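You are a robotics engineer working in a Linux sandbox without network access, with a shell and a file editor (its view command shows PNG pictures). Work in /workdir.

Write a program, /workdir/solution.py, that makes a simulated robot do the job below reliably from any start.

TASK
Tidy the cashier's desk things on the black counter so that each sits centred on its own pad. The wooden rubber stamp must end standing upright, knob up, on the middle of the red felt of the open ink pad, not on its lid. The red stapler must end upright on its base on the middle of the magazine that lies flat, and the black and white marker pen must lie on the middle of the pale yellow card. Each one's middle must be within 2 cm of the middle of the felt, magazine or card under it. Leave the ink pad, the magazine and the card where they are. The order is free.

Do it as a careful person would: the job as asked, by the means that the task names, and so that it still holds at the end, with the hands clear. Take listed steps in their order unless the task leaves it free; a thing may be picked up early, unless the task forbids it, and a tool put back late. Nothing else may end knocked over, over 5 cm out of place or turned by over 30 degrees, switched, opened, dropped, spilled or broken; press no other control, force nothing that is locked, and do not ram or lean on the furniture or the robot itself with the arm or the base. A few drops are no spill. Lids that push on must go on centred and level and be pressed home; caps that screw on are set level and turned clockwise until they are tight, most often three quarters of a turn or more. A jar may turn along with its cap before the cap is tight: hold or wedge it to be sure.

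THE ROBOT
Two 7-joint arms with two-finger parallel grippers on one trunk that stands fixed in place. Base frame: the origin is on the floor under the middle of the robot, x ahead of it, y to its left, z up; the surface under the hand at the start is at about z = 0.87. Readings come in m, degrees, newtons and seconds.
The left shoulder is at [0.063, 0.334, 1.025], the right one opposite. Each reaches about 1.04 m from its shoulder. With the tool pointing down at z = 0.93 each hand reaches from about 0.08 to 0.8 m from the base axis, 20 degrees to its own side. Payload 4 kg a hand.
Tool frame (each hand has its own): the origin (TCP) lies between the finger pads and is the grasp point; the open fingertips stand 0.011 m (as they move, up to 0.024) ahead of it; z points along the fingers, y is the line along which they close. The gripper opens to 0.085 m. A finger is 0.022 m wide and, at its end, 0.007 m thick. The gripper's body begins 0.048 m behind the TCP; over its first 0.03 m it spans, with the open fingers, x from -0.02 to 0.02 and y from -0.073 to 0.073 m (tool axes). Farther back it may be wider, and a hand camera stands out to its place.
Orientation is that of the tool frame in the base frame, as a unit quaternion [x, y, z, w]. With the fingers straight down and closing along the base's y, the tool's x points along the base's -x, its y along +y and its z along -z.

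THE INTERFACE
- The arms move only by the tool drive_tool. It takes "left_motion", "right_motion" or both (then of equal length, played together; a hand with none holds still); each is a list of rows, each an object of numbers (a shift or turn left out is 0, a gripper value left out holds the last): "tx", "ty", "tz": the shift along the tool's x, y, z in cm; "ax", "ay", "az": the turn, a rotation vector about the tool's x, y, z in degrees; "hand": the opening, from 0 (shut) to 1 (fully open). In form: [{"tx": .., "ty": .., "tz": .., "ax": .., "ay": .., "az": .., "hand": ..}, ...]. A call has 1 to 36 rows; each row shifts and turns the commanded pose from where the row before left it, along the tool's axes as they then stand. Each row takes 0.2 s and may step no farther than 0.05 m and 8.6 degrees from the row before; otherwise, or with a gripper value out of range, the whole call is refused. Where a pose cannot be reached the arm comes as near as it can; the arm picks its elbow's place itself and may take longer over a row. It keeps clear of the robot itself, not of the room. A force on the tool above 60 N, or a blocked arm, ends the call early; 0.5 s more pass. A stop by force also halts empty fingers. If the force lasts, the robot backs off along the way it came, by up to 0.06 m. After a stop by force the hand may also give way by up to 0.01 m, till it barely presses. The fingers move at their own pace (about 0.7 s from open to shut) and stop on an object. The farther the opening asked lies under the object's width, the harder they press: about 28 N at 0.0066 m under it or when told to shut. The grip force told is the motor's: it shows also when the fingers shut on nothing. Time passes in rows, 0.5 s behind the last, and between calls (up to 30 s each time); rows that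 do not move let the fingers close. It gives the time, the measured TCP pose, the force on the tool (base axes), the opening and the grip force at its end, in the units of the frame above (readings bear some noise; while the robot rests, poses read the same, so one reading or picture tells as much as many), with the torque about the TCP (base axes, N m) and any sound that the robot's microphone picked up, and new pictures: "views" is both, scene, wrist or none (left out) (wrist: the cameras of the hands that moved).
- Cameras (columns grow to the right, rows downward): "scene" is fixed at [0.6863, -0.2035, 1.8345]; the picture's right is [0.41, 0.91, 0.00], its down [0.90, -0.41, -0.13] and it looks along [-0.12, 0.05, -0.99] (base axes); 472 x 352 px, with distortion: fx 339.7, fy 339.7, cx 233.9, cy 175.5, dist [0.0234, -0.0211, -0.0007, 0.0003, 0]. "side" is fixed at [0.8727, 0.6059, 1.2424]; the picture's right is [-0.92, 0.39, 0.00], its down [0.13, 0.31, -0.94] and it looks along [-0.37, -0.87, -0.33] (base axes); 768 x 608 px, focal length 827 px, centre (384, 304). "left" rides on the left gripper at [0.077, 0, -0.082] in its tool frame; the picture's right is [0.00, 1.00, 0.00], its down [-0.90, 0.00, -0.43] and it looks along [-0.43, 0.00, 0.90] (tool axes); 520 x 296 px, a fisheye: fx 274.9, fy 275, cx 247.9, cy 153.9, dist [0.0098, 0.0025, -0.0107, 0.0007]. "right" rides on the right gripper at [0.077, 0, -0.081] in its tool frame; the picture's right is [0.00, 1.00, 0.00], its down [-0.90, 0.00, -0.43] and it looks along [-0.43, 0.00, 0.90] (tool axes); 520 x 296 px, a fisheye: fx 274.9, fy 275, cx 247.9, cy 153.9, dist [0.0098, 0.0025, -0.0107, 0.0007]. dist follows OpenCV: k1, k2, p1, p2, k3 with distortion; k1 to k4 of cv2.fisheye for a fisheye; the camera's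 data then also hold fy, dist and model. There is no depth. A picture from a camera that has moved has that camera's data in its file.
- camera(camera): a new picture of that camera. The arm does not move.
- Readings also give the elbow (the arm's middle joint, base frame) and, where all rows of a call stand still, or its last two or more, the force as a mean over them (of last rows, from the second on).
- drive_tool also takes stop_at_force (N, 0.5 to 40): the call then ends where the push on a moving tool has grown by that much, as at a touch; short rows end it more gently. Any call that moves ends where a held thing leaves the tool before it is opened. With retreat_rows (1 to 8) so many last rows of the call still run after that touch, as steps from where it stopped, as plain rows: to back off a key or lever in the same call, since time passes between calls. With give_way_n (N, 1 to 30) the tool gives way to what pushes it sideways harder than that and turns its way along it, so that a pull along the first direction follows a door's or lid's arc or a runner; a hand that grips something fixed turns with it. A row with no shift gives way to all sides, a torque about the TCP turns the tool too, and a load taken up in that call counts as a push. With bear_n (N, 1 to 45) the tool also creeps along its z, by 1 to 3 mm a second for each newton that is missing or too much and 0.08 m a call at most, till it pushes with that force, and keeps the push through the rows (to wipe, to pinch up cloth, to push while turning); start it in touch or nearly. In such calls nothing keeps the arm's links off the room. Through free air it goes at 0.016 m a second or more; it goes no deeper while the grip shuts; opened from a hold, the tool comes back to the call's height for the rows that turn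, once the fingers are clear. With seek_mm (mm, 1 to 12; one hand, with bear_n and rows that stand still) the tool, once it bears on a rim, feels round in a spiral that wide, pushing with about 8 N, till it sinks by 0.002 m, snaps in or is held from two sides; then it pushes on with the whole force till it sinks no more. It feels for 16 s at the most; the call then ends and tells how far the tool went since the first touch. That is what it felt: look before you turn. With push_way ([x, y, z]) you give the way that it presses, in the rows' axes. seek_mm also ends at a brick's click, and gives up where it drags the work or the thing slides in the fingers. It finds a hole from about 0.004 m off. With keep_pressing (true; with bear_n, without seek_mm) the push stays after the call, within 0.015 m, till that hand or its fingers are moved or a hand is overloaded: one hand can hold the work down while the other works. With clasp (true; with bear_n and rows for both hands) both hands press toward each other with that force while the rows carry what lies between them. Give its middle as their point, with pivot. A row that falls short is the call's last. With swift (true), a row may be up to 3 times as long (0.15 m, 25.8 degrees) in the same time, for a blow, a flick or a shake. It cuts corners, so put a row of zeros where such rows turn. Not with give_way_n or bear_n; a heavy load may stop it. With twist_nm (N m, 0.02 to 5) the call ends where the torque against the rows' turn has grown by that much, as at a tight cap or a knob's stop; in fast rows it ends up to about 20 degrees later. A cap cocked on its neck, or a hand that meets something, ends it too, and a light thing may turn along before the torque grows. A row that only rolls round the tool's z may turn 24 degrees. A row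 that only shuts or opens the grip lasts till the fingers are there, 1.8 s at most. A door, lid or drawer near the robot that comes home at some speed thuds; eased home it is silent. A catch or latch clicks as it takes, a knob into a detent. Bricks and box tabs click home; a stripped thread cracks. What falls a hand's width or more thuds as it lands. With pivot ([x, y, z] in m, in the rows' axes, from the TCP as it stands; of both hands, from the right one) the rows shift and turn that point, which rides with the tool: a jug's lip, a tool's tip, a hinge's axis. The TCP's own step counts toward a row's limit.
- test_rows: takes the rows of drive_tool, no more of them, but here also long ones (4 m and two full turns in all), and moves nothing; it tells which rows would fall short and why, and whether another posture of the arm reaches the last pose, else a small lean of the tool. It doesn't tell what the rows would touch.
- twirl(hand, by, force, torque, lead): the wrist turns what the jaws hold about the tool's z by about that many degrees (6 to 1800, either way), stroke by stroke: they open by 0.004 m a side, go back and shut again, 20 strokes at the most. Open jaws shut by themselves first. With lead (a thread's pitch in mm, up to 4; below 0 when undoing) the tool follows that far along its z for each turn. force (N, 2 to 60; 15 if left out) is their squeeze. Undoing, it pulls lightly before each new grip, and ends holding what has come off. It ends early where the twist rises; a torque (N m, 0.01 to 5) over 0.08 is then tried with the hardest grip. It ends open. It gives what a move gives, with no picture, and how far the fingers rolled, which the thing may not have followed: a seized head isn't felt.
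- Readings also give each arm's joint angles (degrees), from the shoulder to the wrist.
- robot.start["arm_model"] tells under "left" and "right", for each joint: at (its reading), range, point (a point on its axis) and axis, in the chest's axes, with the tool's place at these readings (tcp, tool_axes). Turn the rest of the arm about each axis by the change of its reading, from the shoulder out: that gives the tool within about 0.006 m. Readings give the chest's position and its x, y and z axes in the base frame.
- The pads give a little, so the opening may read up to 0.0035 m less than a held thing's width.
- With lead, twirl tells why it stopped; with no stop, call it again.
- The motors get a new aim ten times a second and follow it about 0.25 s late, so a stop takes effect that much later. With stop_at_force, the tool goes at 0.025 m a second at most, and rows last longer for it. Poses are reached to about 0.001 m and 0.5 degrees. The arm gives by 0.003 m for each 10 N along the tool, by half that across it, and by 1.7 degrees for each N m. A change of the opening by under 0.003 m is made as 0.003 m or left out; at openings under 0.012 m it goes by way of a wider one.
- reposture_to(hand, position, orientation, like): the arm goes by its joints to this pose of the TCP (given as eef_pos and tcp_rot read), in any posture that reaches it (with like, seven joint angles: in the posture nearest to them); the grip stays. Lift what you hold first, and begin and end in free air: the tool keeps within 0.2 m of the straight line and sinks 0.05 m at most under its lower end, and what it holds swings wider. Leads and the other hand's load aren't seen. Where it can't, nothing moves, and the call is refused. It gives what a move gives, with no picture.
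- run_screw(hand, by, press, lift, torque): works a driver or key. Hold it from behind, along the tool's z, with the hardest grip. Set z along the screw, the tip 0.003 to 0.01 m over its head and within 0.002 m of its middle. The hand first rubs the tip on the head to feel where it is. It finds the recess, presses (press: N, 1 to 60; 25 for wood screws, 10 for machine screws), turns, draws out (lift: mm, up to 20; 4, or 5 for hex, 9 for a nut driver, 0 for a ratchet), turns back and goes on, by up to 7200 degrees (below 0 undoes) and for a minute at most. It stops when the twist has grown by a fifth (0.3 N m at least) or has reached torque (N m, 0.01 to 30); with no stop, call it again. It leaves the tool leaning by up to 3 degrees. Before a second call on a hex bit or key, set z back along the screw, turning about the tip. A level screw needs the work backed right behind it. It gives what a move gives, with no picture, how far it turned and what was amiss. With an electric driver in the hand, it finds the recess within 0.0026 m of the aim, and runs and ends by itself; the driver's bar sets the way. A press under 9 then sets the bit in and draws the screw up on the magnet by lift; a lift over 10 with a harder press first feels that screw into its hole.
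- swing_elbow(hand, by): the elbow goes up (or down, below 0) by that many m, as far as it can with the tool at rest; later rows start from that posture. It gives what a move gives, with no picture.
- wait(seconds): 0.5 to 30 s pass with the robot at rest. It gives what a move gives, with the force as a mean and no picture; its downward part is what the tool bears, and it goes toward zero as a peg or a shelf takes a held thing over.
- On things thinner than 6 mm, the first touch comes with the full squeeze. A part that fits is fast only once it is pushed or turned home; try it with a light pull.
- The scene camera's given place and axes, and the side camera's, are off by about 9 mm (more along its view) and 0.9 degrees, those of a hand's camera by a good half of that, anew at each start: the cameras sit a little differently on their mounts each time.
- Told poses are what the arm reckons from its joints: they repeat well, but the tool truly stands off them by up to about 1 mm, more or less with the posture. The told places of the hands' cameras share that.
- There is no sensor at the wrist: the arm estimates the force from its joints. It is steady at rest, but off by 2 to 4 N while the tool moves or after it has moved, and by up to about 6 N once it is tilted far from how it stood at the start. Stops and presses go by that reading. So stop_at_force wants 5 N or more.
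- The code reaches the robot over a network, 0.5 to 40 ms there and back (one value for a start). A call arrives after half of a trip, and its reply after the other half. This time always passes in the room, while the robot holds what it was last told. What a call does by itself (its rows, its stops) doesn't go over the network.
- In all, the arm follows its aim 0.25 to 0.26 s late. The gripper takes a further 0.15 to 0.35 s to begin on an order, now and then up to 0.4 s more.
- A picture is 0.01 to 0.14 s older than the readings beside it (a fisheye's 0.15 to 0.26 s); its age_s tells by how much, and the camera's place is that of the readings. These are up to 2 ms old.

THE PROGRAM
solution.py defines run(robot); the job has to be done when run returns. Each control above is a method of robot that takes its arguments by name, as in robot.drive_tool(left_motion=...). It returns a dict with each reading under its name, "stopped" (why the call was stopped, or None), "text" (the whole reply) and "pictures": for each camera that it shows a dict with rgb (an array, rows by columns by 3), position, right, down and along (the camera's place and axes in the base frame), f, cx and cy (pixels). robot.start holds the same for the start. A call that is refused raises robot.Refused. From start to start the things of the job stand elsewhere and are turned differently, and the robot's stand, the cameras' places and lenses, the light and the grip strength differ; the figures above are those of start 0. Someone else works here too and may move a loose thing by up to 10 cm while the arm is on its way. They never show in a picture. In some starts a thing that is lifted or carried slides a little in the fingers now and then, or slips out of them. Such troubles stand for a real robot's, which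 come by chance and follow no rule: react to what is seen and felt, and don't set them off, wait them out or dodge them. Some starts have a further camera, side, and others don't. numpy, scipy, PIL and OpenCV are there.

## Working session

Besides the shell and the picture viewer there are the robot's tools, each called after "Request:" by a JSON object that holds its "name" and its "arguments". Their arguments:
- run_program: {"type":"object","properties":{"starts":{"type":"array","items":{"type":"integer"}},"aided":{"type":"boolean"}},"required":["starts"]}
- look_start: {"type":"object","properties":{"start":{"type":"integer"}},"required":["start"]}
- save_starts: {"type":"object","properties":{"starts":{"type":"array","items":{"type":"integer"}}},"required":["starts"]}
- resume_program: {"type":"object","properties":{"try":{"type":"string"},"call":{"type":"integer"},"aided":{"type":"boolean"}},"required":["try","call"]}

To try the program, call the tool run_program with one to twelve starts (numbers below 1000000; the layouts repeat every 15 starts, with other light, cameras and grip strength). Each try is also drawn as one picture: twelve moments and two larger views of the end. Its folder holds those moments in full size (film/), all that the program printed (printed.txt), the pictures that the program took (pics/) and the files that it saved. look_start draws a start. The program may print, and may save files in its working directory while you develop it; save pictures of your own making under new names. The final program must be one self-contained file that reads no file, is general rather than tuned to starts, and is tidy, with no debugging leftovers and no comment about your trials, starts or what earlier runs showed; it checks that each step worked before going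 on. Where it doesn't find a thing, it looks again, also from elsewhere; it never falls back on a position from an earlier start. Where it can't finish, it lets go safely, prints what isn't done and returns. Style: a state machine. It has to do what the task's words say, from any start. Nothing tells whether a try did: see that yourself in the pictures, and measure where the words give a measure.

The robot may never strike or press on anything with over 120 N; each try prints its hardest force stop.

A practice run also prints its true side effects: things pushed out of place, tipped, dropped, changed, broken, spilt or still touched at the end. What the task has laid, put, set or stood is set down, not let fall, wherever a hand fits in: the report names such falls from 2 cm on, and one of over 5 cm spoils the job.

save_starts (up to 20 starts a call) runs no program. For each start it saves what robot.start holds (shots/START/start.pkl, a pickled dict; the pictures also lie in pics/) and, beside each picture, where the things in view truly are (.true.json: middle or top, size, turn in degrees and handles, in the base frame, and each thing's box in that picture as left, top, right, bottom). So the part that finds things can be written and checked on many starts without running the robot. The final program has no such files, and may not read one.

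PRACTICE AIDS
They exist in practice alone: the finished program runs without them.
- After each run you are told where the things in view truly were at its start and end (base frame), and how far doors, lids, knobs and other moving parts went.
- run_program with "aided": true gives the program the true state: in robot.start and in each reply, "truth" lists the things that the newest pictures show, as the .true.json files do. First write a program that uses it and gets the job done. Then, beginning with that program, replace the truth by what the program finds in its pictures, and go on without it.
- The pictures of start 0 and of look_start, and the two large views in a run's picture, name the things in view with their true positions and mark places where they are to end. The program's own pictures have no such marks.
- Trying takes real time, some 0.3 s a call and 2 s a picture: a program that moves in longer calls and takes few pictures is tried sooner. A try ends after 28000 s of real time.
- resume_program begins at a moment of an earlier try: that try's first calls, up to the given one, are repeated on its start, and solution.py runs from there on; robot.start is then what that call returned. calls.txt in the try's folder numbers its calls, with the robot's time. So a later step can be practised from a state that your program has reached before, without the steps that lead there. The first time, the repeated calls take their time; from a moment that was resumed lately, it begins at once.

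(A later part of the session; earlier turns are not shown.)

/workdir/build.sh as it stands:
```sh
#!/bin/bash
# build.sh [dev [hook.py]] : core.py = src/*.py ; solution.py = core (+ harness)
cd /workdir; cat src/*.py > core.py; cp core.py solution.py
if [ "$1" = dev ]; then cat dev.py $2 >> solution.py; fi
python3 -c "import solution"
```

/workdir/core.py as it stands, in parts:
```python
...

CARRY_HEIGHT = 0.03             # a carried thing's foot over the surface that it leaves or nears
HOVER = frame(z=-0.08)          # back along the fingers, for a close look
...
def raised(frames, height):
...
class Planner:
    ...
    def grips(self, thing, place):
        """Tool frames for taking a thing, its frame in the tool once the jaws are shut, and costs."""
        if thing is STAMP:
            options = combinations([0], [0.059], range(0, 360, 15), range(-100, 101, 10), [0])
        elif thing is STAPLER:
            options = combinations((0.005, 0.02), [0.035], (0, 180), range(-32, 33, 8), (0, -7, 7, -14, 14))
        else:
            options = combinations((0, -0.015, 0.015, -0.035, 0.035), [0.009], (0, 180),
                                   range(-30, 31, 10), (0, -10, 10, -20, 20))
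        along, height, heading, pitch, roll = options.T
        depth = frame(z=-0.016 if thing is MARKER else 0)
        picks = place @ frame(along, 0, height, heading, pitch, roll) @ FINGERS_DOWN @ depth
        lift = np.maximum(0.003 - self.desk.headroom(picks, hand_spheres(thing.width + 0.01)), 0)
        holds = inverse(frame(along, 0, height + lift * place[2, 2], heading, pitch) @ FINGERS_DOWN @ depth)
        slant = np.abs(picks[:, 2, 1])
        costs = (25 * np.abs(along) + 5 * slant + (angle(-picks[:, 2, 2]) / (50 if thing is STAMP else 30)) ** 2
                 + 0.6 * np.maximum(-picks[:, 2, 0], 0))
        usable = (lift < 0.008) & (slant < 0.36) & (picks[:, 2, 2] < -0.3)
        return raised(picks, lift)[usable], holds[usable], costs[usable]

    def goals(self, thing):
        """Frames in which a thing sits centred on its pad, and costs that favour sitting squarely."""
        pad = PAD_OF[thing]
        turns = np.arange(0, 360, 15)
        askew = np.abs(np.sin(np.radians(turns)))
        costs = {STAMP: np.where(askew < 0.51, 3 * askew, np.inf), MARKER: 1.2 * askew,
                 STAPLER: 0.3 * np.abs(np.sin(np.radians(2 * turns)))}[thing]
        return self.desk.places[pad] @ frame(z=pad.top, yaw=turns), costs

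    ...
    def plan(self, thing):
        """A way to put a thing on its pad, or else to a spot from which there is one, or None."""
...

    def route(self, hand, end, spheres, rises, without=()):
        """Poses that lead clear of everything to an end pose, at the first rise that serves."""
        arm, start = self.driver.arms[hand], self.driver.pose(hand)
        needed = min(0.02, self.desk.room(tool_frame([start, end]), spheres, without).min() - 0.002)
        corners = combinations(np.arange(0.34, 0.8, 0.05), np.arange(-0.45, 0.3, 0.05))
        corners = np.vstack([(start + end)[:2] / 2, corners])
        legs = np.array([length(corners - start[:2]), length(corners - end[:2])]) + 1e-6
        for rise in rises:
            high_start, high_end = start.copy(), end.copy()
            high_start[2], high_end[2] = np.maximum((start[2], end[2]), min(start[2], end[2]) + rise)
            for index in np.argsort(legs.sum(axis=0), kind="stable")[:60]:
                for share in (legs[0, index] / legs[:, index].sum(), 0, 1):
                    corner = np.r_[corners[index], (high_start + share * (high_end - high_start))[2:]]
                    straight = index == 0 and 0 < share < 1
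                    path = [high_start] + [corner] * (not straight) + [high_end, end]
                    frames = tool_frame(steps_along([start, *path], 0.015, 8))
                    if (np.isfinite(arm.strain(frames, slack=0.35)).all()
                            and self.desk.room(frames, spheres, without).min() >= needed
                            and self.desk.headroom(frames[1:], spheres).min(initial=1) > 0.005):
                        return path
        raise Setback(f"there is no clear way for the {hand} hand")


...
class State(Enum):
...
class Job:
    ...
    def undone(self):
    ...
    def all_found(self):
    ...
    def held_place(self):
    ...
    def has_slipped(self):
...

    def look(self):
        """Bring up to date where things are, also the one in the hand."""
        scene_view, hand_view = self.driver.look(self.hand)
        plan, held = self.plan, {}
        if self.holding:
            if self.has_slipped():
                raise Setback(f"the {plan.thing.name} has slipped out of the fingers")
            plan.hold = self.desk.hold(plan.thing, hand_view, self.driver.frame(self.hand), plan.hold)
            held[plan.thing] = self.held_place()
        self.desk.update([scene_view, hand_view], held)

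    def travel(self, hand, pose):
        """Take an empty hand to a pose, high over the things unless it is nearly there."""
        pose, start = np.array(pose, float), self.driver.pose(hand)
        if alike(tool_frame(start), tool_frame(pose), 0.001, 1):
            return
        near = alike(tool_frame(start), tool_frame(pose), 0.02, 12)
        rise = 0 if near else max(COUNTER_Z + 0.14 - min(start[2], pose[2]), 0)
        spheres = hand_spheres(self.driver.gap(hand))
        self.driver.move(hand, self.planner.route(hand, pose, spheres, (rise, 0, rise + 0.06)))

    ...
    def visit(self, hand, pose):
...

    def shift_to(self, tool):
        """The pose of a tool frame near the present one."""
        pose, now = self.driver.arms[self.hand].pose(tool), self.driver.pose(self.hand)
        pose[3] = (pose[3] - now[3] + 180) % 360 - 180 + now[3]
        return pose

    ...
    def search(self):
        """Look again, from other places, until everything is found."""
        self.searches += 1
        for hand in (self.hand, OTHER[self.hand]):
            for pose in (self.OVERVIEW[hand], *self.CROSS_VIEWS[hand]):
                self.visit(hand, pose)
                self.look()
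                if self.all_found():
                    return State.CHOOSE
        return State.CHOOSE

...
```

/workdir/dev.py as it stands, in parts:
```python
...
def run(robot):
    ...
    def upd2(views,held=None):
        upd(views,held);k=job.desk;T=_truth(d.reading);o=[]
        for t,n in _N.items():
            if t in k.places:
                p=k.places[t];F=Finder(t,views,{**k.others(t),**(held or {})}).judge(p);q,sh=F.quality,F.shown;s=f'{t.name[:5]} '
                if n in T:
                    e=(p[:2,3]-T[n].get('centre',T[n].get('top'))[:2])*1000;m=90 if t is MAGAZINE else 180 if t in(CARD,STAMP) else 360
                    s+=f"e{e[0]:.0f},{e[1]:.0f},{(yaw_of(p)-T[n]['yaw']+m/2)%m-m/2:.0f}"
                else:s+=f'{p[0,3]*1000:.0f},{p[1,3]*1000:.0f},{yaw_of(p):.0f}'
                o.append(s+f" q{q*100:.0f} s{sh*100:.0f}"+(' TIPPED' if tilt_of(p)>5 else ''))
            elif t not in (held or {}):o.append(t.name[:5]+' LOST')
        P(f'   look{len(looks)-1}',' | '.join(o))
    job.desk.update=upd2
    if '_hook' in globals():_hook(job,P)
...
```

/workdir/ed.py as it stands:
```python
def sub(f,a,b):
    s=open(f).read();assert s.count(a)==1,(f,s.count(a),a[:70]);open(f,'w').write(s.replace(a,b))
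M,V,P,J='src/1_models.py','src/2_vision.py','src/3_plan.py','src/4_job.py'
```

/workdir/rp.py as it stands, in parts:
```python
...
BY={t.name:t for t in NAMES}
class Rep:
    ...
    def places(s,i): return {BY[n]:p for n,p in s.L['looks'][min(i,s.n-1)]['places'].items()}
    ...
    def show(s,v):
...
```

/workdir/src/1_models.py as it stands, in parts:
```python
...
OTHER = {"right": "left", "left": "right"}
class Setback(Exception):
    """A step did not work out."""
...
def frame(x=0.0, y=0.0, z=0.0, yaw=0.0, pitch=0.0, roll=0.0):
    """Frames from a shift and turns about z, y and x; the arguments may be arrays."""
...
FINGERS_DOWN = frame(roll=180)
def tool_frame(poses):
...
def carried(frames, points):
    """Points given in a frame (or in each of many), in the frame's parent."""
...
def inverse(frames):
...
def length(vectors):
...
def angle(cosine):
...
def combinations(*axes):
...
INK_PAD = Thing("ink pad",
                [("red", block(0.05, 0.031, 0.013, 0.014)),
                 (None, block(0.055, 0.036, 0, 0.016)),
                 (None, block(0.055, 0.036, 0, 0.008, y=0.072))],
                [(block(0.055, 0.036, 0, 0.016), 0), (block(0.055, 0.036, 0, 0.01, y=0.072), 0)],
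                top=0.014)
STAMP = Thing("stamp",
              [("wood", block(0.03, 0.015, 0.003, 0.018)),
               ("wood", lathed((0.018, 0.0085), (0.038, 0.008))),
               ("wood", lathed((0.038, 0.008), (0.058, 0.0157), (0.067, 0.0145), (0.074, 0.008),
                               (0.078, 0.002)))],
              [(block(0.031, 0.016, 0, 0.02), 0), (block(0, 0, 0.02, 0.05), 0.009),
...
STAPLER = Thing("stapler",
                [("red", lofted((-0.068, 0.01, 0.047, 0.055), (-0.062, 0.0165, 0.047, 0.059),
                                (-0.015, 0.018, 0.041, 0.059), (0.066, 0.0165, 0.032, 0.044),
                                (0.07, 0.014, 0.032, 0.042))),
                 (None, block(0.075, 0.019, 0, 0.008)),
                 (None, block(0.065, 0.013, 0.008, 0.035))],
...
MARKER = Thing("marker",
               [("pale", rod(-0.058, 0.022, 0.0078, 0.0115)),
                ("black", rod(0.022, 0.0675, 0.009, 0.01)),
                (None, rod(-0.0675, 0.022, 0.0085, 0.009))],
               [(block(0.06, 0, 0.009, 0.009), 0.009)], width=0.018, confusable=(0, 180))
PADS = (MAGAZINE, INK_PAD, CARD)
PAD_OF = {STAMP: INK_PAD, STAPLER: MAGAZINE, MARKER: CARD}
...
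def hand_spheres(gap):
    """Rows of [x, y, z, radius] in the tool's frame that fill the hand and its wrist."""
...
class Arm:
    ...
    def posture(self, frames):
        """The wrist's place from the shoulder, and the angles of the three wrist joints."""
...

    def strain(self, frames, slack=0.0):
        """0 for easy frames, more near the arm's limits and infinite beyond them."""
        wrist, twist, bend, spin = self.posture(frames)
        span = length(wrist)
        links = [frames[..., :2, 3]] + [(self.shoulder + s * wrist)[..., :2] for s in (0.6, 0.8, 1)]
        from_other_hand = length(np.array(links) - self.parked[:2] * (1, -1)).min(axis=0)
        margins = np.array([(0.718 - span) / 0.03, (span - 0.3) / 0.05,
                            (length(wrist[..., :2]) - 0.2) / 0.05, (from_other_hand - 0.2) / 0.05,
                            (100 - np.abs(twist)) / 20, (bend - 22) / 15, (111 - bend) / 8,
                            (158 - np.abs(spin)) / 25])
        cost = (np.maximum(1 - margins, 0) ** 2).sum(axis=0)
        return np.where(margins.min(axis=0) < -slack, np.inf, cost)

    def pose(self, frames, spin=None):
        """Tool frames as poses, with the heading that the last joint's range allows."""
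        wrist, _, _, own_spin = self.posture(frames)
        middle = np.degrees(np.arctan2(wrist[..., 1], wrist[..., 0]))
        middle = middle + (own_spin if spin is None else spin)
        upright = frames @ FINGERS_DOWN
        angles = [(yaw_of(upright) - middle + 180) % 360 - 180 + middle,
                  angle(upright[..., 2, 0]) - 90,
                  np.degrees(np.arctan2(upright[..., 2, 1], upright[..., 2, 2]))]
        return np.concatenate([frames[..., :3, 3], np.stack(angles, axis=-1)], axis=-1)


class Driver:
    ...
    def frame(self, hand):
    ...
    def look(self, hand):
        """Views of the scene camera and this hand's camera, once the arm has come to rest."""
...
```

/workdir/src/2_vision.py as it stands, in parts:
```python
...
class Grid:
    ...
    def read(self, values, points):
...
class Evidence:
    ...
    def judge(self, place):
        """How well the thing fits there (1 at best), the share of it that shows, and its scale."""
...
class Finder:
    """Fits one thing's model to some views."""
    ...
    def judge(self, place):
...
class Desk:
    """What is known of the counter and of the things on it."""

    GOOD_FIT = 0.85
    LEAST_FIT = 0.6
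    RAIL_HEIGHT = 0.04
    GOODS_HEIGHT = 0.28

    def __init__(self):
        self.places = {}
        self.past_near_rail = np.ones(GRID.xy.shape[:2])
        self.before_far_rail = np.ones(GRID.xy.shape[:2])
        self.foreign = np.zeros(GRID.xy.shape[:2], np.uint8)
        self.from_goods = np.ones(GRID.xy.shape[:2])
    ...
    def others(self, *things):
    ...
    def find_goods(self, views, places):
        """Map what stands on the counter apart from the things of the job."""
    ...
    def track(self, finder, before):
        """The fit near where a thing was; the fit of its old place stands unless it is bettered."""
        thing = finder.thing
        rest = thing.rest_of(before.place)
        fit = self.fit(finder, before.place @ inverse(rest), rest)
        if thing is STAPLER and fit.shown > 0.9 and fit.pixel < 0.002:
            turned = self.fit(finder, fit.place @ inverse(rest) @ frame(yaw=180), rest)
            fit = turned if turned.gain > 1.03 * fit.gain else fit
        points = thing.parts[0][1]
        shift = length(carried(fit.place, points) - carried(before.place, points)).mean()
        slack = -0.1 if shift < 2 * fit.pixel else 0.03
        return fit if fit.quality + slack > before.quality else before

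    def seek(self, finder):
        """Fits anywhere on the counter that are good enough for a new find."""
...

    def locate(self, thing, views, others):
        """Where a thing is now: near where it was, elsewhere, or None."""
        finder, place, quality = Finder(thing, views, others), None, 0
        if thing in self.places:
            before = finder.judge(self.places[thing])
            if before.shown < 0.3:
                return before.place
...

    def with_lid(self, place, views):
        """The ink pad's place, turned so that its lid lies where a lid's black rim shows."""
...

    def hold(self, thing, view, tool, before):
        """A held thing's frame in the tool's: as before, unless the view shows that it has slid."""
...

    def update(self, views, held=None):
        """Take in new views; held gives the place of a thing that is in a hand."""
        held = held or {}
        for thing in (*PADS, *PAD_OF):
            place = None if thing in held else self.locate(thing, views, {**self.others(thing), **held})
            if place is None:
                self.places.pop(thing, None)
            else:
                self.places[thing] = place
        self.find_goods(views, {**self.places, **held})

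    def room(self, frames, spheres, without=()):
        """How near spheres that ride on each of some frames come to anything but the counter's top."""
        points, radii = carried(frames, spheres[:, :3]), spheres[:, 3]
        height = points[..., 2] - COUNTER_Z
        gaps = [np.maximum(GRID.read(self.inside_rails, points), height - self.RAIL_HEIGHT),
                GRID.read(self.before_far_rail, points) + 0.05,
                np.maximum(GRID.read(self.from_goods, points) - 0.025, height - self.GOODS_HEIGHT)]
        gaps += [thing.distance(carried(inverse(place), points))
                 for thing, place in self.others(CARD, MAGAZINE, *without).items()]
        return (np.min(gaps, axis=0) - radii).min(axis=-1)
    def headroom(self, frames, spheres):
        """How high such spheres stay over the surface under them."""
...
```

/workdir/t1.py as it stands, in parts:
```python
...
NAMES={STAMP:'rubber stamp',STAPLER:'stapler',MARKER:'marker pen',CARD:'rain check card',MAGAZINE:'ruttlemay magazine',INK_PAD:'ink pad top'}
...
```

View /workdir/tmp/a.png

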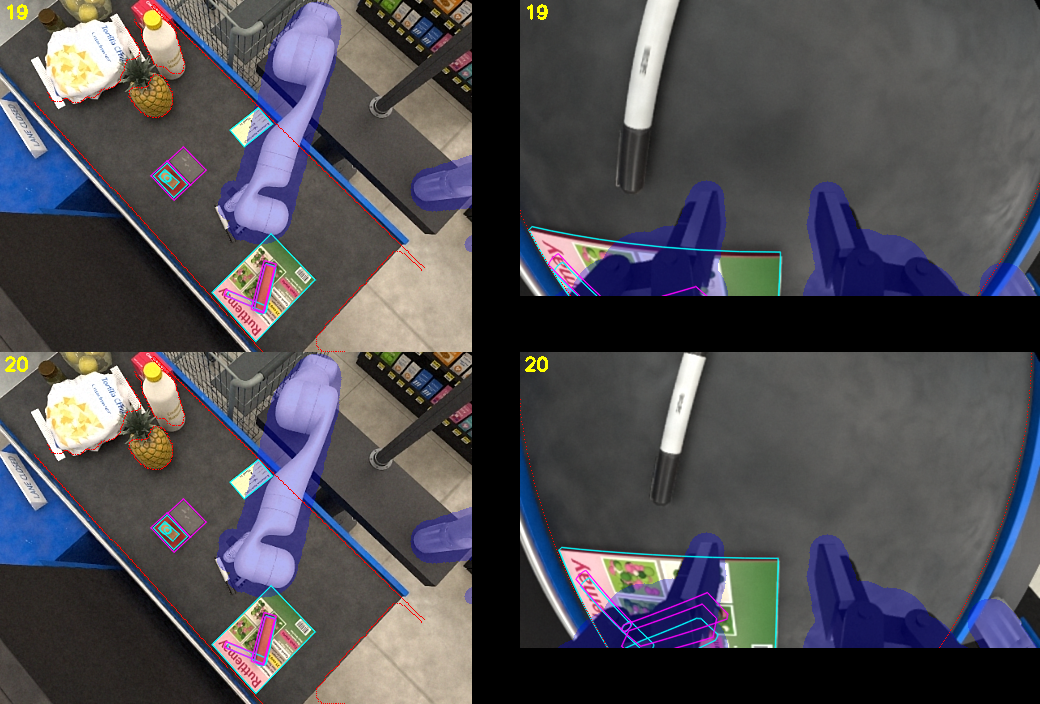

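View /workdir/runs/009_start10/film.png

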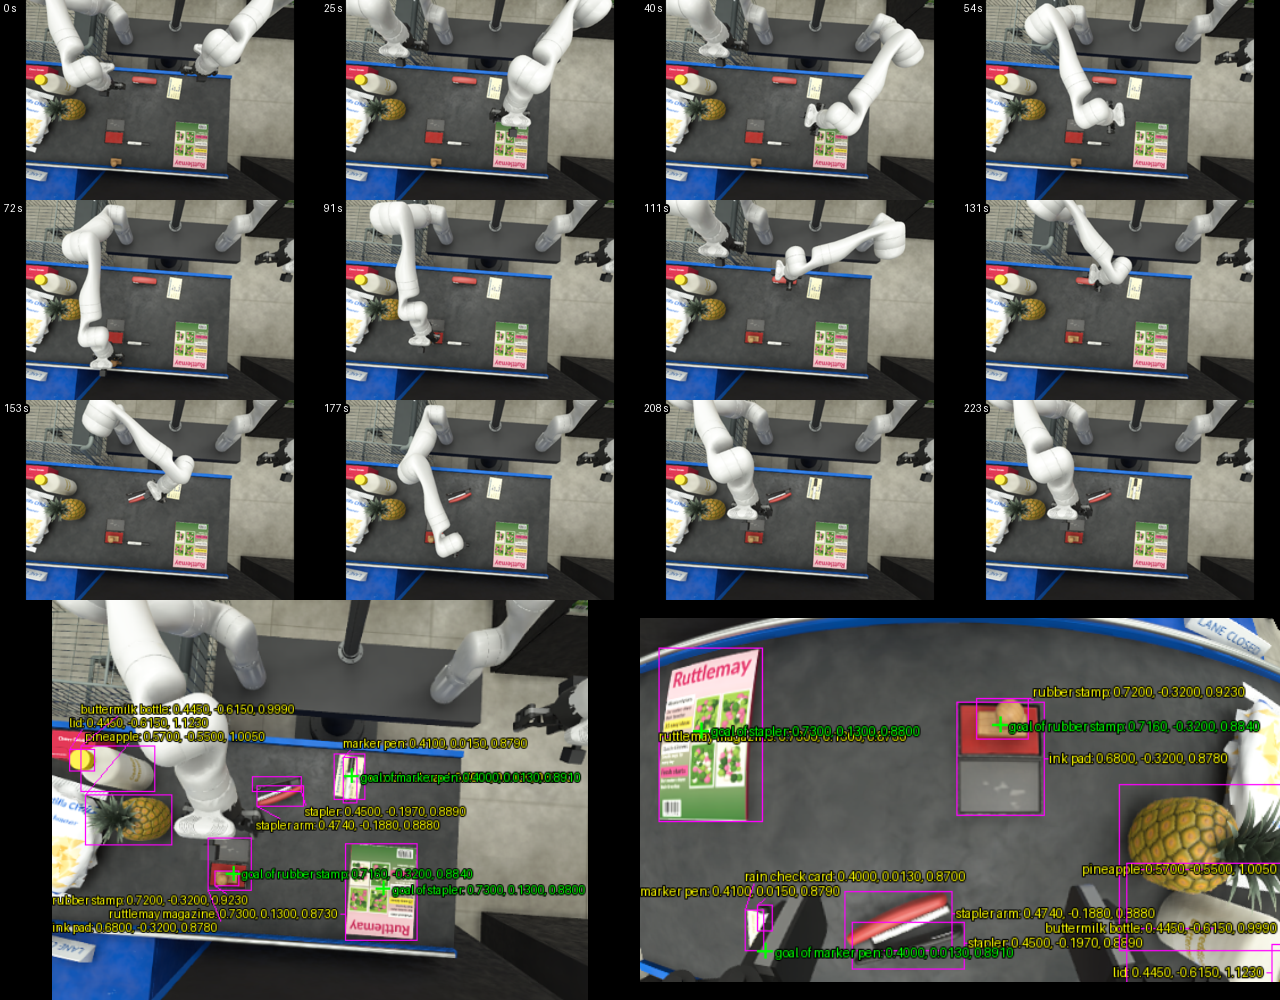

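```bash
cd /workdir && cat > e.py <<'EOF'
from ed import *
def cut(f,a,b,new=''):
    s=open(f).read();i=s.index(a);j=s.index(b,i);open(f,'w').write(s[:i]+new+s[j:])
cut(V,'    def hold(self, thing, view','    def update(')
cut(V,'    def locate(self','    def with_lid(','''    def locate(self, finder, before):
        """The best fit near where a thing was, or else anywhere; None if there is no good one."""
        best, bar = None, 0
        if before:
            fit = self.track(finder, before)
            if fit.quality > self.LEAST_FIT:
                best, bar = fit, fit.quality + 0.05
        if bar < self.GOOD_FIT:
            for fit in self.seek(finder):
                if fit.quality > bar:
                    best, bar = fit, fit.quality
                if bar > self.GOOD_FIT:
                    break
        return best

''')
cut(V,'    def update(self','    def room(','''    def update(self, views, held=None):
        """Take in new views, and return the things that they show.

        Things that the views hide keep their places; held gives the place of one in a hand.
        """
        held, sighted = held or {}, set()
        for thing in (*PADS, *(thing for thing in PAD_OF if thing not in held)):
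            finder = Finder(thing, views, {**self.others(thing), **held})
            before = finder.judge(self.places[thing]) if thing in self.places else None
            if before and before.shown < self.LEAST_SHOWN:
                continue
            fit = self.locate(finder, before)
            self.places.pop(thing, None)
            if fit:
                self.places[thing] = self.with_lid(fit.place, views) if thing is INK_PAD else fit.place
                sighted.add(thing)
        self.find_goods(views, {**self.places, **held})
        return sighted

''')
sub(V,'''        return fit if fit.quality + slack > before.quality else before
''','''        better = fit.quality + slack > before.quality and fit.shown > self.LEAST_SHOWN
        return fit if better and shift < 0.04 else before
''')
sub(V,'''    LEAST_FIT = 0.6
''','''    LEAST_FIT = 0.65
    LEAST_SHOWN = 0.3
''')
cut(J,'    def look(self):','    def travel(','''    def look(self):
        """Bring up to date where things are, and return the ones that were seen."""
        views = self.driver.look(self.hand)
        if self.holding and self.has_slipped():
            raise Setback(f"the {self.plan.thing.name} has slipped out of the fingers")
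        return self.desk.update(views, {self.plan.thing: self.held_place()} if self.holding else None)

''')
sub(J,'''        self.look()
        if plan.thing not in self.undone() or''','''        if plan.thing not in self.look():
            self.desk.places.pop(plan.thing, None)
        if plan.thing not in self.undone() or''')
sub(J,'''        for hand in (self.hand, OTHER[self.hand]):
            self.visit(hand, self.OVERVIEW[hand])
            self.look()
        return State.CHOOSE if self.undone() else State.REPORT''','''        unseen = set(PAD_OF)
        for hand, pose in self.viewpoints():
            self.visit(hand, pose)
            unseen -= self.look()
            if self.undone() or not unseen:
                break
        return State.CHOOSE if self.undone() else State.REPORT''')
sub(J,'''        for hand in (self.hand, OTHER[self.hand]):
            for pose in (self.OVERVIEW[hand], *self.CROSS_VIEWS[hand]):
                self.visit(hand, pose)
                self.look()
                if self.all_found():
                    return State.CHOOSE
        return State.CHOOSE''','''        for hand, pose in self.viewpoints():
            self.visit(hand, pose)
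            self.look()
            if self.all_found() and self.searches == 1:
                break
        return State.CHOOSE''')
sub(J,'''    def shift_to(self''','''    def viewpoints(self):
        return [(hand, pose) for hand in (self.hand, OTHER[self.hand])
                for pose in (self.OVERVIEW[hand], *self.CROSS_VIEWS[hand])]

    def shift_to(self''')
# reach margins
cut(M,'    def strain(self','    def pose(self, frames','''    def margins(self, frames):
        """How far inside each of the arm's limits frames are: 1 is ample and below 0 is outside."""
        wrist, twist, bend, spin = self.posture(frames)
        span = length(wrist)
        links = [frames[..., :2, 3]] + [(self.shoulder + s * wrist)[..., :2] for s in (0.6, 0.8, 1)]
        from_other_hand = length(np.array(links) - self.parked[:2] * (1, -1)).min(axis=0)
        return np.array([(0.718 - span) / 0.03, (span - 0.3) / 0.05,
                         (length(wrist[..., :2]) - 0.2) / 0.05, (from_other_hand - 0.2) / 0.05,
                         (100 - np.abs(twist)) / 20, (bend - 22) / 15, (111 - bend) / 8,
                         (158 - np.abs(spin)) / 25])

    def strain(self, frames):
        """0 for easy frames, more near the arm's limits and infinite beyond them."""
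        margins = self.margins(frames)
        return np.where(margins.min(axis=0) < 0, np.inf, (np.maximum(1 - margins, 0) ** 2).sum(axis=0))

''')
sub(P,'''        needed = min(0.02, self.desk.room(tool_frame([start, end]), spheres, without).min() - 0.002)
''','''        ends = tool_frame([start, end])
        least_room = min(self.desk.room(ends, spheres).min() - 0.002, 0.02)
        least_headroom = min(self.desk.headroom(ends, spheres).min() - 0.002, 0.02)
        least_margin = min(arm.margins(ends).min(), 0) - 0.35
''')
sub(P,'''                    if (np.isfinite(arm.strain(frames, slack=0.35)).all()
                            and self.desk.room(frames, spheres, without).min() >= needed
                            and self.desk.headroom(frames[1:], spheres).min(initial=1) > 0.005):''','''                    if (arm.margins(frames).min() > least_margin
                            and self.desk.room(frames, spheres).min() > least_room
                            and self.desk.headroom(frames, spheres).min() > least_headroom):''')
sub(P,'rises, without=()):','rises):')
sub(P,'''CARRY_HEIGHT = 0.03             # a carried thing's foot over the surface that it leaves or nears''',
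'''CARRY_HEIGHT = 0.035            # low, yet the fingertips pass over a thing that slips out''')
cut(P,'        if thing is STAMP:\n            options','    def goals(','''        if thing is STAMP:
            options = combinations([0], [0.06], range(0, 360, 15), range(-100, 101, 10), [0])
        elif thing is STAPLER:
            options = combinations((0.005, 0.02), [0.043], (0, 180), range(-32, 33, 8), (0, -7, 7, -14, 14))
        else:
            options = combinations((0, -0.015, 0.015, -0.035, 0.035), [0.009], (0, 180),
                                   range(-30, 31, 10), (0, -10, 10, -20, 20))
        along, height, heading, pitch, roll = options.T
        depth = frame(z=-0.016 if thing is MARKER else -0.013)
        picks = place @ frame(along, 0, height, heading, pitch, roll) @ FINGERS_DOWN @ depth
        lift = np.maximum(0.003 - self.desk.headroom(picks, hand_spheres(thing.width + 0.01)), 0)
        holds = inverse(frame(along, 0, height + lift * place[2, 2], heading, pitch) @ FINGERS_DOWN @ depth)
        slant = np.abs(picks[:, 2, 1])
        costs = (25 * np.abs(along) + 5 * slant + (angle(-picks[:, 2, 2]) / (50 if thing is STAMP else 30)) ** 2
                 + 0.6 * np.maximum(-picks[:, 2, 0], 0))
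        usable = (lift < 0.008) & (slant < 0.36) & (picks[:, 2, 2] < -0.3)
        return raised(picks, lift)[usable], holds[usable], costs[usable]

''')
sub('dev.py',"        upd(views,held);k=","        res=upd(views,held);k=")
sub('dev.py',"' | '.join(o))\n","' | '.join(o));return res\n")
open('ed.py','a').write('''def cut(f,a,b,new=''):
    s=open(f).read();i=s.index(a);j=s.index(b,i);open(f,'w').write(s[:i]+new+s[j:])
''')
EOF
python3 e.py; ./build.sh dev; grep -n "" runs/009_start10/calls.txt | sed -n 56,66p | cut -c1-150
```

```text
56:56 145.4 s drive_tool
57:57 147.8 s drive_tool
58:58 149.9 s drive_tool
59:59 151.9 s drive_tool
60:60 153.0 s drive_tool
61:61 160.5 s drive_tool
62:62 161.6 s drive_tool
63:63 164.0 s drive_tool
64:64 166.1 s drive_tool
65:65 167.3 s drive_tool
66:66 170.5 s drive_tool
```

Request:
{"name": "run_program", "arguments": {"starts": [1,8,10,11,13,0], "aided": true}}

```text
start 1: the program ran to its end; ended at 188 s after 74 calls; force stops 0; side effects: none; picture: runs/010_start1/film.png
truly, at the start (base frame, m): rubber stamp middle [0.865, -0.109, 0.909], turned 90.0 degrees; ink pad top [0.766, -0.37, 0.884], turned 90.0 degrees; stapler middle [0.426, -0.495, 0.886], turned 90.0 degrees; ruttlemay magazine middle [0.78, 0.08, 0.873], turned 90.0 degrees; marker pen middle [0.525, 0.031, 0.879], turned 90.0 degrees; rain check card middle [0.458, -0.24, 0.87], turned -30.0 degrees; stapler arm middle [0.426, -0.493, 0.911], turned to -0.0 degrees (shut 0.0, open 9.0); lid middle [0.495, -0.665, 1.123], turned -170.0 degrees; buttermilk bottle middle [0.495, -0.665, 0.999], turned -170.0 degrees
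truly, at the end (base frame, m): rubber stamp middle [0.766, -0.369, 0.923], turned 89.0 degrees; ink pad top [0.766, -0.37, 0.884], turned 90.0 degrees; stapler middle [0.781, 0.079, 0.893], turned -164.0 degrees; ruttlemay magazine middle [0.78, 0.08, 0.873], turned 90.0 degrees; marker pen middle [0.461, -0.239, 0.879], turned 150.0 degrees; rain check card middle [0.458, -0.24, 0.87], turned -30.0 degrees; ink pad middle [0.73, -0.37, 0.878], turned 90.0 degrees; lid middle [0.495, -0.665, 1.123], turned -170.0 degrees; pineapple middle [0.62, -0.6, 1.005], turned 90.0 degrees
truly, parts that move: stapler arm turns from 0 (shut) to 9 (open) degrees: -0 at the start, -0 to -0 on the way, -0 at the end
done: the stamp is 1 mm from the middle of the ink pad
done: the stapler is 2 mm from the middle of the magazine
done: the marker is 1 mm from the middle of the card

start 8: the program ran to its end; ended at 190 s after 76 calls; force stops 0; side effects: none; picture: runs/010_start8/film.png
truly, at the start (base frame, m): rubber stamp middle [0.752, -0.314, 0.909], turned 90.0 degrees; ink pad top [0.716, -0.42, 0.884], turned 90.0 degrees; stapler middle [0.646, -0.267, 0.886], turned 90.0 degrees; ruttlemay magazine middle [0.73, 0.03, 0.873], turned 90.0 degrees; marker pen middle [0.542, -0.065, 0.879], turned 90.0 degrees; rain check card middle [0.413, 0.041, 0.87], turned -104.0 degrees; stapler arm middle [0.646, -0.265, 0.911], turned to -0.0 degrees (shut 0.0, open 9.0); ink pad middle [0.68, -0.42, 0.878], turned 90.0 degrees
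truly, at the end (base frame, m): rubber stamp middle [0.72, -0.419, 0.923], turned 91.0 degrees; ink pad top [0.716, -0.42, 0.884], turned 90.0 degrees; stapler middle [0.731, 0.033, 0.893], turned 180.0 degrees; ruttlemay magazine middle [0.73, 0.03, 0.873], turned 90.0 degrees; marker pen middle [0.415, 0.043, 0.879], turned 77.0 degrees; rain check card middle [0.413, 0.041, 0.87], turned -104.0 degrees; stapler arm middle [0.729, 0.033, 0.918], turned to -0.0 degrees (shut 0.0, open 9.0); lid middle [0.445, -0.715, 1.123], turned -170.0 degrees; buttermilk bottle middle [0.445, -0.715, 0.999], turned -170.0 degrees
truly, parts that move: stapler arm turns from 0 (shut) to 9 (open) degrees: -0 at the start, -0 to -0 on the way, -0 at the end
done: the stamp is 3 mm from the middle of the ink pad
done: the stapler is 6 mm from the middle of the magazine
done: the marker is 0 mm from the middle of the card

start 10: the program ran to its end; ended at 240 s after 99 calls; force stops 0; side effects: none; picture: runs/010_start10/film.png
truly, at the start (base frame, m): rubber stamp middle [0.849, -0.296, 0.909], turned 90.0 degrees; ink pad top [0.716, -0.32, 0.884], turned 90.0 degrees; stapler middle [0.373, -0.17, 0.886], turned 90.0 degrees; ruttlemay magazine middle [0.73, 0.13, 0.873], turned 90.0 degrees; marker pen middle [0.742, -0.178, 0.879], turned 90.0 degrees; rain check card middle [0.4, 0.013, 0.87], turned 175.0 degrees; stapler arm middle [0.373, -0.168, 0.911], turned to -0.0 degrees (shut 0.0, open 9.0); pineapple middle [0.57, -0.55, 1.005], turned 90.0 degrees; lid middle [0.445, -0.615, 1.123], turned -170.0 degrees; ink pad middle [0.68, -0.32, 0.878], turned 90.0 degrees; buttermilk bottle middle [0.445, -0.615, 0.999], turned -170.0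 degrees
truly, at the end (base frame, m): rubber stamp middle [0.716, -0.319, 0.923], turned 88.0 degrees; ink pad top [0.716, -0.32, 0.884], turned 90.0 degrees; stapler middle [0.734, 0.13, 0.893], turned -180.0 degrees; ruttlemay magazine middle [0.731, 0.13, 0.873], turned 90.0 degrees; marker pen middle [0.399, 0.013, 0.878], turned 176.0 degrees; rain check card middle [0.4, 0.013, 0.87], turned 175.0 degrees; ink pad middle [0.68, -0.32, 0.878], turned 90.0 degrees; pineapple middle [0.57, -0.55, 1.005], turned 90.0 degrees; lid middle [0.445, -0.615, 1.123], turned -170.0 degrees; buttermilk bottle middle [0.445, -0.615, 0.999], turned -170.0 degrees
truly, parts that move: stapler arm turns from 0 (shut) to 9 (open) degrees: -0 at the start, -0 to -0 on the way, -0 at the end
GRIP: the marker is no longer where it was
CARRY: stopped in row 8 (right hand): the held thing left the tool; the commanded pose is now the measured one
done: the stamp is 0 mm from the middle of the ink pad
done: the stapler is 3 mm from the middle of the magazine
done: the marker is 2 mm from the middle of the card

start 11: the program ran to its end; ended at 181 s after 76 calls; force stops 0; side effects: none; picture: runs/010_start11/film.png
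truly, at the start (base frame, m): rubber stamp middle [0.793, -0.151, 0.909], turned 90.0 degrees; ink pad top [0.716, -0.32, 0.884], turned 90.0 degrees; stapler middle [0.546, -0.374, 0.886], turned 90.0 degrees; ruttlemay magazine middle [0.73, 0.13, 0.873], turned 90.0 degrees; marker pen middle [0.611, -0.051, 0.879], turned 90.0 degrees; rain check card middle [0.394, -0.267, 0.87], turned -5.0 degrees; stapler arm middle [0.546, -0.372, 0.911], turned to -0.0 degrees (shut 0.0, open 9.0); lid middle [0.445, -0.615, 1.123], turned -170.0 degrees; buttermilk bottle middle [0.445, -0.615, 0.999], turned -170.0 degrees; pineapple middle [0.57, -0.55, 1.005], turned 90.0 degrees; ink pad middle [0.68, -0.32, 0.878], turned 90.0 degrees
truly, at the end (base frame, m): rubber stamp middle [0.715, -0.32, 0.923], turned 95.0 degrees; ink pad top [0.716, -0.32, 0.884], turned 90.0 degrees; stapler middle [0.736, 0.133, 0.893], turned -165.0 degrees; ruttlemay magazine middle [0.73, 0.13, 0.873], turned 90.0 degrees; marker pen middle [0.395, -0.267, 0.879], turned 146.0 degrees; rain check card middle [0.394, -0.267, 0.87], turned -5.0 degrees; ink pad middle [0.68, -0.32, 0.878], turned 90.0 degrees; pineapple middle [0.57, -0.55, 1.005], turned 90.0 degrees; lid middle [0.445, -0.615, 1.123], turned -170.0 degrees; buttermilk bottle middle [0.445, -0.615, 0.999], turned -170.0 degrees
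truly, parts that move: stapler arm turns from 0 (shut) to 9 (open) degrees: -0 at the start, -0 to -0 on the way, -0 at the end
done: the stamp is 2 mm from the middle of the ink pad
done: the stapler is 5 mm from the middle of the magazine
done: the marker is 4 mm from the middle of the card

start 13: the program ran to its end; ended at 212 s after 88 calls; force stops 0; side effects: none; picture: runs/010_start13/film.png
truly, at the start (base frame, m): rubber stamp middle [0.695, -0.125, 0.909], turned 90.0 degrees; ink pad top [0.716, -0.32, 0.884], turned 90.0 degrees; stapler middle [0.633, -0.143, 0.886], turned 90.0 degrees; ruttlemay magazine middle [0.73, 0.13, 0.873], turned 90.0 degrees; marker pen middle [0.529, -0.065, 0.879], turned 90.0 degrees; rain check card middle [0.392, -0.291, 0.87], turned 133.0 degrees; stapler arm middle [0.633, -0.142, 0.911], turned to -0.0 degrees (shut 0.0, open 9.0); lid middle [0.445, -0.615, 1.123], turned -170.0 degrees; pineapple middle [0.57, -0.55, 1.005], turned 90.0 degrees; buttermilk bottle middle [0.445, -0.615, 0.999], turned -170.0 degrees; ink pad middle [0.68, -0.32, 0.878], turned 90.0 degrees
truly, at the end (base frame, m): rubber stamp middle [0.716, -0.32, 0.923], turned 90.0 degrees; ink pad top [0.716, -0.32, 0.884], turned 90.0 degrees; stapler middle [0.731, 0.129, 0.893], turned 105.0 degrees; ruttlemay magazine middle [0.73, 0.13, 0.873], turned 90.0 degrees; marker pen middle [0.394, -0.292, 0.879], turned 134.0 degrees; rain check card middle [0.392, -0.291, 0.87], turned 133.0 degrees; stapler arm middle [0.731, 0.131, 0.918], turned to -0.0 degrees (shut 0.0, open 9.0); ink pad middle [0.68, -0.32, 0.878], turned 90.0 degrees
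truly, parts that move: stapler arm turns from 0 (shut) to 9 (open) degrees: -0 at the start, -0 to -0 on the way, -0 at the end
GRIP: stopped in row 12 (right hand): the force on the tool changed by as much as was asked; the commanded pose now lies on the row's line, as far along as the tool got
done: the stamp is 2 mm from the middle of the ink pad
done: the stapler is 1 mm from the middle of the magazine
done: the marker is 3 mm from the middle of the card

start 0: the program ran to its end; ended at 191 s after 76 calls; force stops 0; side effects: none; picture: runs/010_start0/film.png
truly, at the start (base frame, m): rubber stamp middle [0.807, -0.356, 0.909], turned 90.0 degrees; ink pad top [0.716, -0.37, 0.884], turned 90.0 degrees; stapler middle [0.527, -0.255, 0.886], turned 90.0 degrees; ruttlemay magazine middle [0.73, 0.08, 0.873], turned 90.0 degrees; marker pen middle [0.51, -0.024, 0.879], turned 90.0 degrees; rain check card middle [0.672, -0.202, 0.87], turned -151.0 degrees; lid middle [0.445, -0.665, 1.123], turned -170.0 degrees; stapler arm middle [0.527, -0.254, 0.911], turned to -0.0 degrees (shut 0.0, open 9.0); buttermilk bottle middle [0.445, -0.665, 0.999], turned -170.0 degrees; pineapple middle [0.57, -0.6, 1.005], turned 90.0 degrees; ink pad middle [0.68, -0.37, 0.878], turned 90.0 degrees
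truly, at the end (base frame, m): rubber stamp middle [0.718, -0.371, 0.923], turned 88.0 degrees; ink pad top [0.716, -0.37, 0.884], turned 90.0 degrees; stapler middle [0.73, 0.08, 0.893], turned 105.0 degrees; ruttlemay magazine middle [0.73, 0.08, 0.873], turned 90.0 degrees; marker pen middle [0.674, -0.202, 0.879], turned 29.0 degrees; rain check card middle [0.672, -0.202, 0.87], turned -151.0 degrees; ink pad middle [0.68, -0.37, 0.878], turned 90.0 degrees; pineapple middle [0.57, -0.6, 1.005], turned 90.0 degrees; lid middle [0.445, -0.665, 1.123], turned -170.0 degrees
truly, parts that move: stapler arm turns from 0 (shut) to 9 (open) degrees: -0 at the start, -0 to -0 on the way, -0 at the end
done: the stamp is 2 mm from the middle of the ink pad
done: the stapler is 0 mm from the middle of the magazine
done: the marker is 2 mm from the middle of the card
```

```bash
cd /workdir && t(){ grep -m1 -B$3 -A$4 "$2" runs/010_start$1/trace.txt | cut -c1-170; echo ------; }; t 13 "force on the tool" 6 17; t 10 "left the tool" 5 5; cat > sl.py <<'EOF'
from rp import *
import glob,os
for run in sorted(os.path.basename(x) for g in sys.argv[1:] for x in glob.glob('runs/'+g)):
    r=Rep(run);o=[]
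    for i,l in enumerate(r.L['looks']):
        if not l['held']:continue
        r.d.reading=l['reading'];t=BY[l['held'][0]];T={x['name']:x for x in l['reading']['truth']}.get(NAMES[t]);tool=r.d.frame(l['hand']);p=tool@l['held'][1]
        if not T:continue
        mid={STAMP:.039,STAPLER:.016,MARKER:.009}[t]
        o.append(f"{t.name[:5]} {((T['centre']-carried(p,np.array([[0,0,mid]]))[0])*1000).round().astype(int)} t{T['tilt']}")
    print(run,'|'.join(o))
EOF
python3 sl.py '010*'
```

```text
== CARRY t=83.3
   r 12 -> 0.7137 -0.3200 0.9909 0 -10 0 gap 0.0311 F 0.1 0.8 -1.1 J -3 44 -10 53 7 74 -4 | [0.716, -0.321, 0.957] y90.0 t0 foot 0.918 
   look10 stapl e-1,0,-0 q96 s100 | marke e0,-0,-6 q88 s83 | card e-0,-1,0 q100 s87 | magaz e-1,-1,0 q99 s100 | ink p e-0,0,1 q99 s43
== CARRY t=87.6
   r 2 -> 0.7134 -0.3198 0.9926 1 -10 -0 gap 0.0311 F -0.2 0.5 -0.1 J -3 43 -10 54 8 73 -4 | [0.716, -0.321, 0.958] y90.0 t1 foot 0.919 
== SET_DOWN t=88.8
   r 17 -> 0.7146 -0.3200 0.9570 1 -10 0 gap 0.0311 F 0.4 0.5 0.6 J -4 45 -10 57 8 69 -4 | [0.716, -0.32, 0.923] y90.0 t0 foot 0.884 stopped in row 17 (right hand): the f
== RELEASE t=93.1
   r 4 -> 0.7146 -0.3200 0.9570 1 -10 0 gap 0.0451 F 0.2 0.3 0.2 J -4 45 -10 57 8 69 -4 | [0.716, -0.32, 0.923] y90.0 t0 foot 0.884 
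   r 5 -> 0.7051 -0.3203 1.0106 1 -10 0 gap 0.0451 F 0.0 1.7 -0.2 J -3 42 -10 53 7 76 -4 | [0.716, -0.32, 0.923] y90.0 t0 foot 0.884 
   look11 stamp e-2,-0,-1 q95 s74 | stapl e-1,0,-0 q97 s100 | marke e0,-0,-6 q91 s83 | card e-0,-1,0 q100 s86 | magaz e-1,-1,0 q99 s100 | ink p e-0,0,1 q100 s48
== CHOOSE t=97.7
   plan stapler left pick 0.632 -0.132 0.925 -90.089 -24.000 -0.000 gap 0.062 set 0.727 0.139 0.932 -74.912 -24.000 -0.000 cost 1.62 stop False cpu 0.1
== APPROACH t=97.7
   r 13 -> 0.3199 -0.3618 1.2111 0 -0 -0 gap 0.0451 F 1.0 0.2 -0.1 J -15 -6 -7 82 -1 104 9 | [0.633, -0.143, 0.886] y90.0 t0 foot 0.87 
   l 29 -> 0.6322 -0.0997 0.9981 -90 -24 -0 gap 0.0851 F -1.7 2.7 1.2 J 18 57 -40 37 14 78 52 | [0.633, -0.143, 0.886] y90.0 t0 foot 0.87 
   look12 stamp e-2,-0,-1 q90 s71 | stapl e-1,0,-0 q100 s100 | marke e0,-0,-6 q83 s37 | card e-0,-1,0 q100 s100 | magaz e-1,-1,0 q100 s77 | ink p e-0,0,1 q99 s59
   plan stapler left pick 0.632 -0.132 0.925 -90.089 -24.000 -0.000 gap 0.062 set 0.727 0.139 0.932 -74.912 -24.000 -0.000 cost 1.13 stop False cpu 0.5
== GRIP t=108.8
   l 4 -> 0.6321 -0.0999 0.9985 -90 -24 -0 gap 0.0624 F -1.6 2.8 1.2 J 18 57 -40 37 14 78 52 | [0.633, -0.143, 0.886] y90.0 t0 foot 0.87 
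   l 8 -> 0.6314 -0.1117 0.9698 -90 -24 0 gap 0.0624 F -0.6 3.2 -0.4 J 18 58 -39 39 14 74 51 | [0.633, -0.143, 0.886] y90.0 t0 foot 0.87 
   look13 stamp e-2,-0,-1 q90 s71 | stapl e-1,0,-0 q100 s100 | marke e0,-0,-6 q82 s36 | card e-0,-1,0 q100 s100 | magaz e-1,-1,0 q100 s77 | ink p e-0,0,1 q99 s59
   l 12 -> 0.6314 -0.1319 0.9241 -90 -24 -0 gap 0.0624 F -1.2 3.0 -1.7 J 19 62 -40 41 17 69 50 | [0.633, -0.143, 0.886] y90.0 t0 foot 0.87 
   look14 stamp e-2,-0,-1 q90 s71 | stapl e-1,0,-0 q100 s89 | marke e0,-0,-6 q74 s22 | card e-0,-1,0 q100 s100 | magaz e-1,-1,0 q100 s81 | ink p e-0,0,1 q99 s59
------
   r 4 -> 0.7669 -0.1718 0.9002 -91 10 10 gap 0.0166 F 0.9 0.1 0.6 J 9 57 0 43 -8 69 -99 | [0.774, -0.128, 0.879] y88.0 t1 foot 0.87 
== LIFT t=180.5
   r 5 -> 0.7670 -0.1717 0.9356 -91 10 10 gap 0.0166 F -0.5 0.1 -0.8 J 9 56 0 38 -8 74 -100 | [0.774, -0.128, 0.914] y88.0 t1 foot 0.905 
   look25 stamp e1,-1,2 q0 s0 | stapl e-0,0,1 q97 s100 | card e-1,-0,0 q100 s100 | magaz e-1,1,0 q99 s83 | ink p e1,0,0 q0 s0
== CARRY t=183.2
   r 22 -> 0.6458 -0.1100 0.9356 -63 10 7 gap 0.0000 F 1.0 -0.9 -0.5 J 12 45 -7 60 -6 70 -78 | [0.647, -0.1, 0.878] y104.0 t158 foot 0.865 stopped in row 8 (right hand): 
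   !! Setback('stopped in row 8 (right hand): the held thing left the tool; the commanded pose is now the measured one')
== RECOVER t=185.4
   r 4 -> 0.6458 -0.1102 0.9355 -63 10 7 gap 0.0141 F 0.8 -0.4 0.4 J 12 45 -7 60 -6 70 -78 | [0.645, -0.101, 0.878] y104.0 t145 foot 0.864 
   r 6 -> 0.6442 -0.1256 1.0106 -63 10 7 gap 0.0141 F 0.2 0.1 -1.0 J 11 42 -7 52 -6 81 -78 | [0.645, -0.101, 0.878] y104.0 t145 foot 0.864 
   look26 stamp e1,-1,2 q0 s0 | stapl e-0,0,1 q95 s100 | marke e-0,3,-0 q100 s85 | card e-1,-0,0 q99 s100 | magaz e-1,1,0 q99 s83 | ink p e1,0,0 q100 s1
------
010_start0 stamp [ 1 -1  1] t0|stamp [ 1 -3  2] t5|stapl [ 0 -1  1] t0|stapl [ 0 -1  1] t0|marke [1 1 0] t0|marke [ 1 -1  0] t0
010_start1 stamp [ 0 -1  0] t0|stamp [ 0  0 -1] t0|stapl [0 0 0] t0|stapl [ 0  1 -1] t0|marke [ 1 -1  1] t0|marke [3 1 1] t0
010_start10 stamp [-1  1 -1] t0|stamp [-1  1 -1] t0|stapl [-1 -1  0] t0|stapl [ 2  0 -3] t2|marke [ 3 41  0] t1|marke [-1  1 -1] t144|marke [-1  0 -1] t144
010_start11 stamp [0 1 1] t0|stamp [0 1 0] t0|stapl [ 1  0 -1] t0|stapl [4 2 0] t9|marke [ 1  0 -1] t0|marke [ 3  2 -1] t1
010_start13 stamp [ 0 -1 -1] t0|stamp [ 0  0 -1] t0|stapl [0 0 0] t1|stapl [1 0 0] t1|marke [ 2 -1  0] t18|marke [2 0 0] t18
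010_start8 stamp [2 1 0] t0|stamp [ 2  1 -1] t1|stapl [-1 -1 -1] t0|stapl [ 1  1 -1] t0|marke [3 2 0] t0|marke [ 3  2 -1] t0
```

```bash
cd /workdir; grep -m1 -B8 -A14 "Setback('stopped in row 12" runs/010_start13/trace.txt | cut -c1-150; echo; grep -m1 -B3 -A20 "marker is no longer" runs/010_start10/trace.txt | cut -c1-150; python3 rp.py 010_start10 22h 23h 24h 010_start13 18h 19h 20h
```

```text
   look19 stamp e1,-1,2 q87 s17 | stapl e-0,0,1 q97 s100 | marke e-2,1,-0 q99 s85 | card e-1,-0,0 q100 s100 | magaz e-1,1,0 q99 s83 | ink p e1,0,0 q99
   r 12 -> 0.7394 -0.1764 0.9026 -90 0 11 gap 0.0454 F -0.4 0.9 4.4 J 16 53 6 51 -2 66 -102 | [0.775, -0.128, 0.879] y88.0 t9 foot 0.868 
   look20 stamp e1,-1,2 q94 s34 | stapl e-0,0,1 q97 s100 | marke LOST | card e-1,-0,0 q100 s100 | magaz e-1,1,0 q99 s83 | ink p e1,0,0 q100 s19
   !! Setback('the marker is no longer where it was')
== RECOVER t=159.9
   r 7 -> 0.7234 -0.1760 0.9777 -90 -0 10 gap 0.0451 F -0.3 0.6 -1.1 J 16 48 6 46 -2 76 -102 | [0.774, -0.128, 0.879] y88.0 t0 foot 0.87 
   look21 stamp e1,-1,2 q100 s1 | stapl e-0,0,1 q97 s100 | marke e-4,-40,-180 q83 s80 | card e-1,-0,0 q100 s100 | magaz e-1,1,0 q99 s83 | ink p e1,0,0
== CHOOSE t=164.0
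   plan marker right pick 0.767 -0.171 0.900 -91.516 10.000 10.000 gap 0.044 set 0.402 0.013 0.901 -4.735 10.000 -0.000 cost 1.84 stop False cpu 0.2
== APPROACH t=164.0
   r 9 -> 0.7535 -0.1841 0.9772 -91 10 10 gap 0.0451 F 0.0 -0.1 0.0 J 9 52 2 40 -10 77 -99 | [0.774, -0.128, 0.879] y88.0 t0 foot 0.87 
   look22 stamp e1,-1,2 q0 s0 | stapl e-0,0,1 q97 s100 | marke e-4,-40,-180 q95 s78 | card e-1,-0,0 q100 s100 | magaz e-1,1,0 q99 s83 | ink p e1,0,0 q
   plan marker right pick 0.767 -0.171 0.900 -91.516 10.000 10.000 gap 0.044 set 0.402 0.013 0.901 -4.735 10.000 -0.000 cost 1.56 stop False cpu 0.5
== GRIP t=168.4
   r 4 -> 0.7534 -0.1841 0.9774 -91 10 10 gap 0.0451 F 0.0 -0.1 0.2 J 9 52 2 40 -10 77 -99 | [0.774, -0.128, 0.879] y88.0 t0 foot 0.87 
   r 8 -> 0.7583 -0.1789 0.9495 -91 10 10 gap 0.0451 F -0.3 -1.4 -0.3 J 8 53 -0 42 -8 73 -99 | [0.774, -0.128, 0.879] y88.0 t0 foot 0.87 
   look23 stamp e1,-1,2 q0 s0 | stapl e-0,0,1 q97 s100 | marke e-4,-40,-180 q100 s76 | card e-1,-0,0 q99 s100 | magaz e-1,1,0 q99 s83 | ink p e1,0,0 q
   r 12 -> 0.7670 -0.1718 0.8996 -91 10 10 gap 0.0451 F 0.0 -0.5 0.9 J 9 57 0 44 -8 68 -99 | [0.774, -0.128, 0.879] y88.0 t0 foot 0.87 
   look24 stamp e1,-1,2 q0 s0 | stapl e-0,0,1 q97 s100 | marke e-4,-40,-180 q100 s69 | card e-1,-0,0 q100 s100 | magaz e-1,1,0 q99 s83 | ink p e1,0,0 
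   r 4 -> 0.7669 -0.1718 0.9002 -91 10 10 gap 0.0166 F 0.9 0.1 0.6 J 9 57 0 43 -8 69 -99 | [0.774, -0.128, 0.879] y88.0 t1 foot 0.87 
== LIFT t=180.5
   r 5 -> 0.7670 -0.1717 0.9356 -91 10 10 gap 0.0166 F -0.5 0.1 -0.8 J 9 56 0 38 -8 74 -100 | [0.774, -0.128, 0.914] y88.0 t1 foot 0.905 
   look25 stamp e1,-1,2 q0 s0 | stapl e-0,0,1 q97 s100 | card e-1,-0,0 q100 s100 | magaz e-1,1,0 q99 s83 | ink p e1,0,0 q0 s0
== CARRY t=183.2
```

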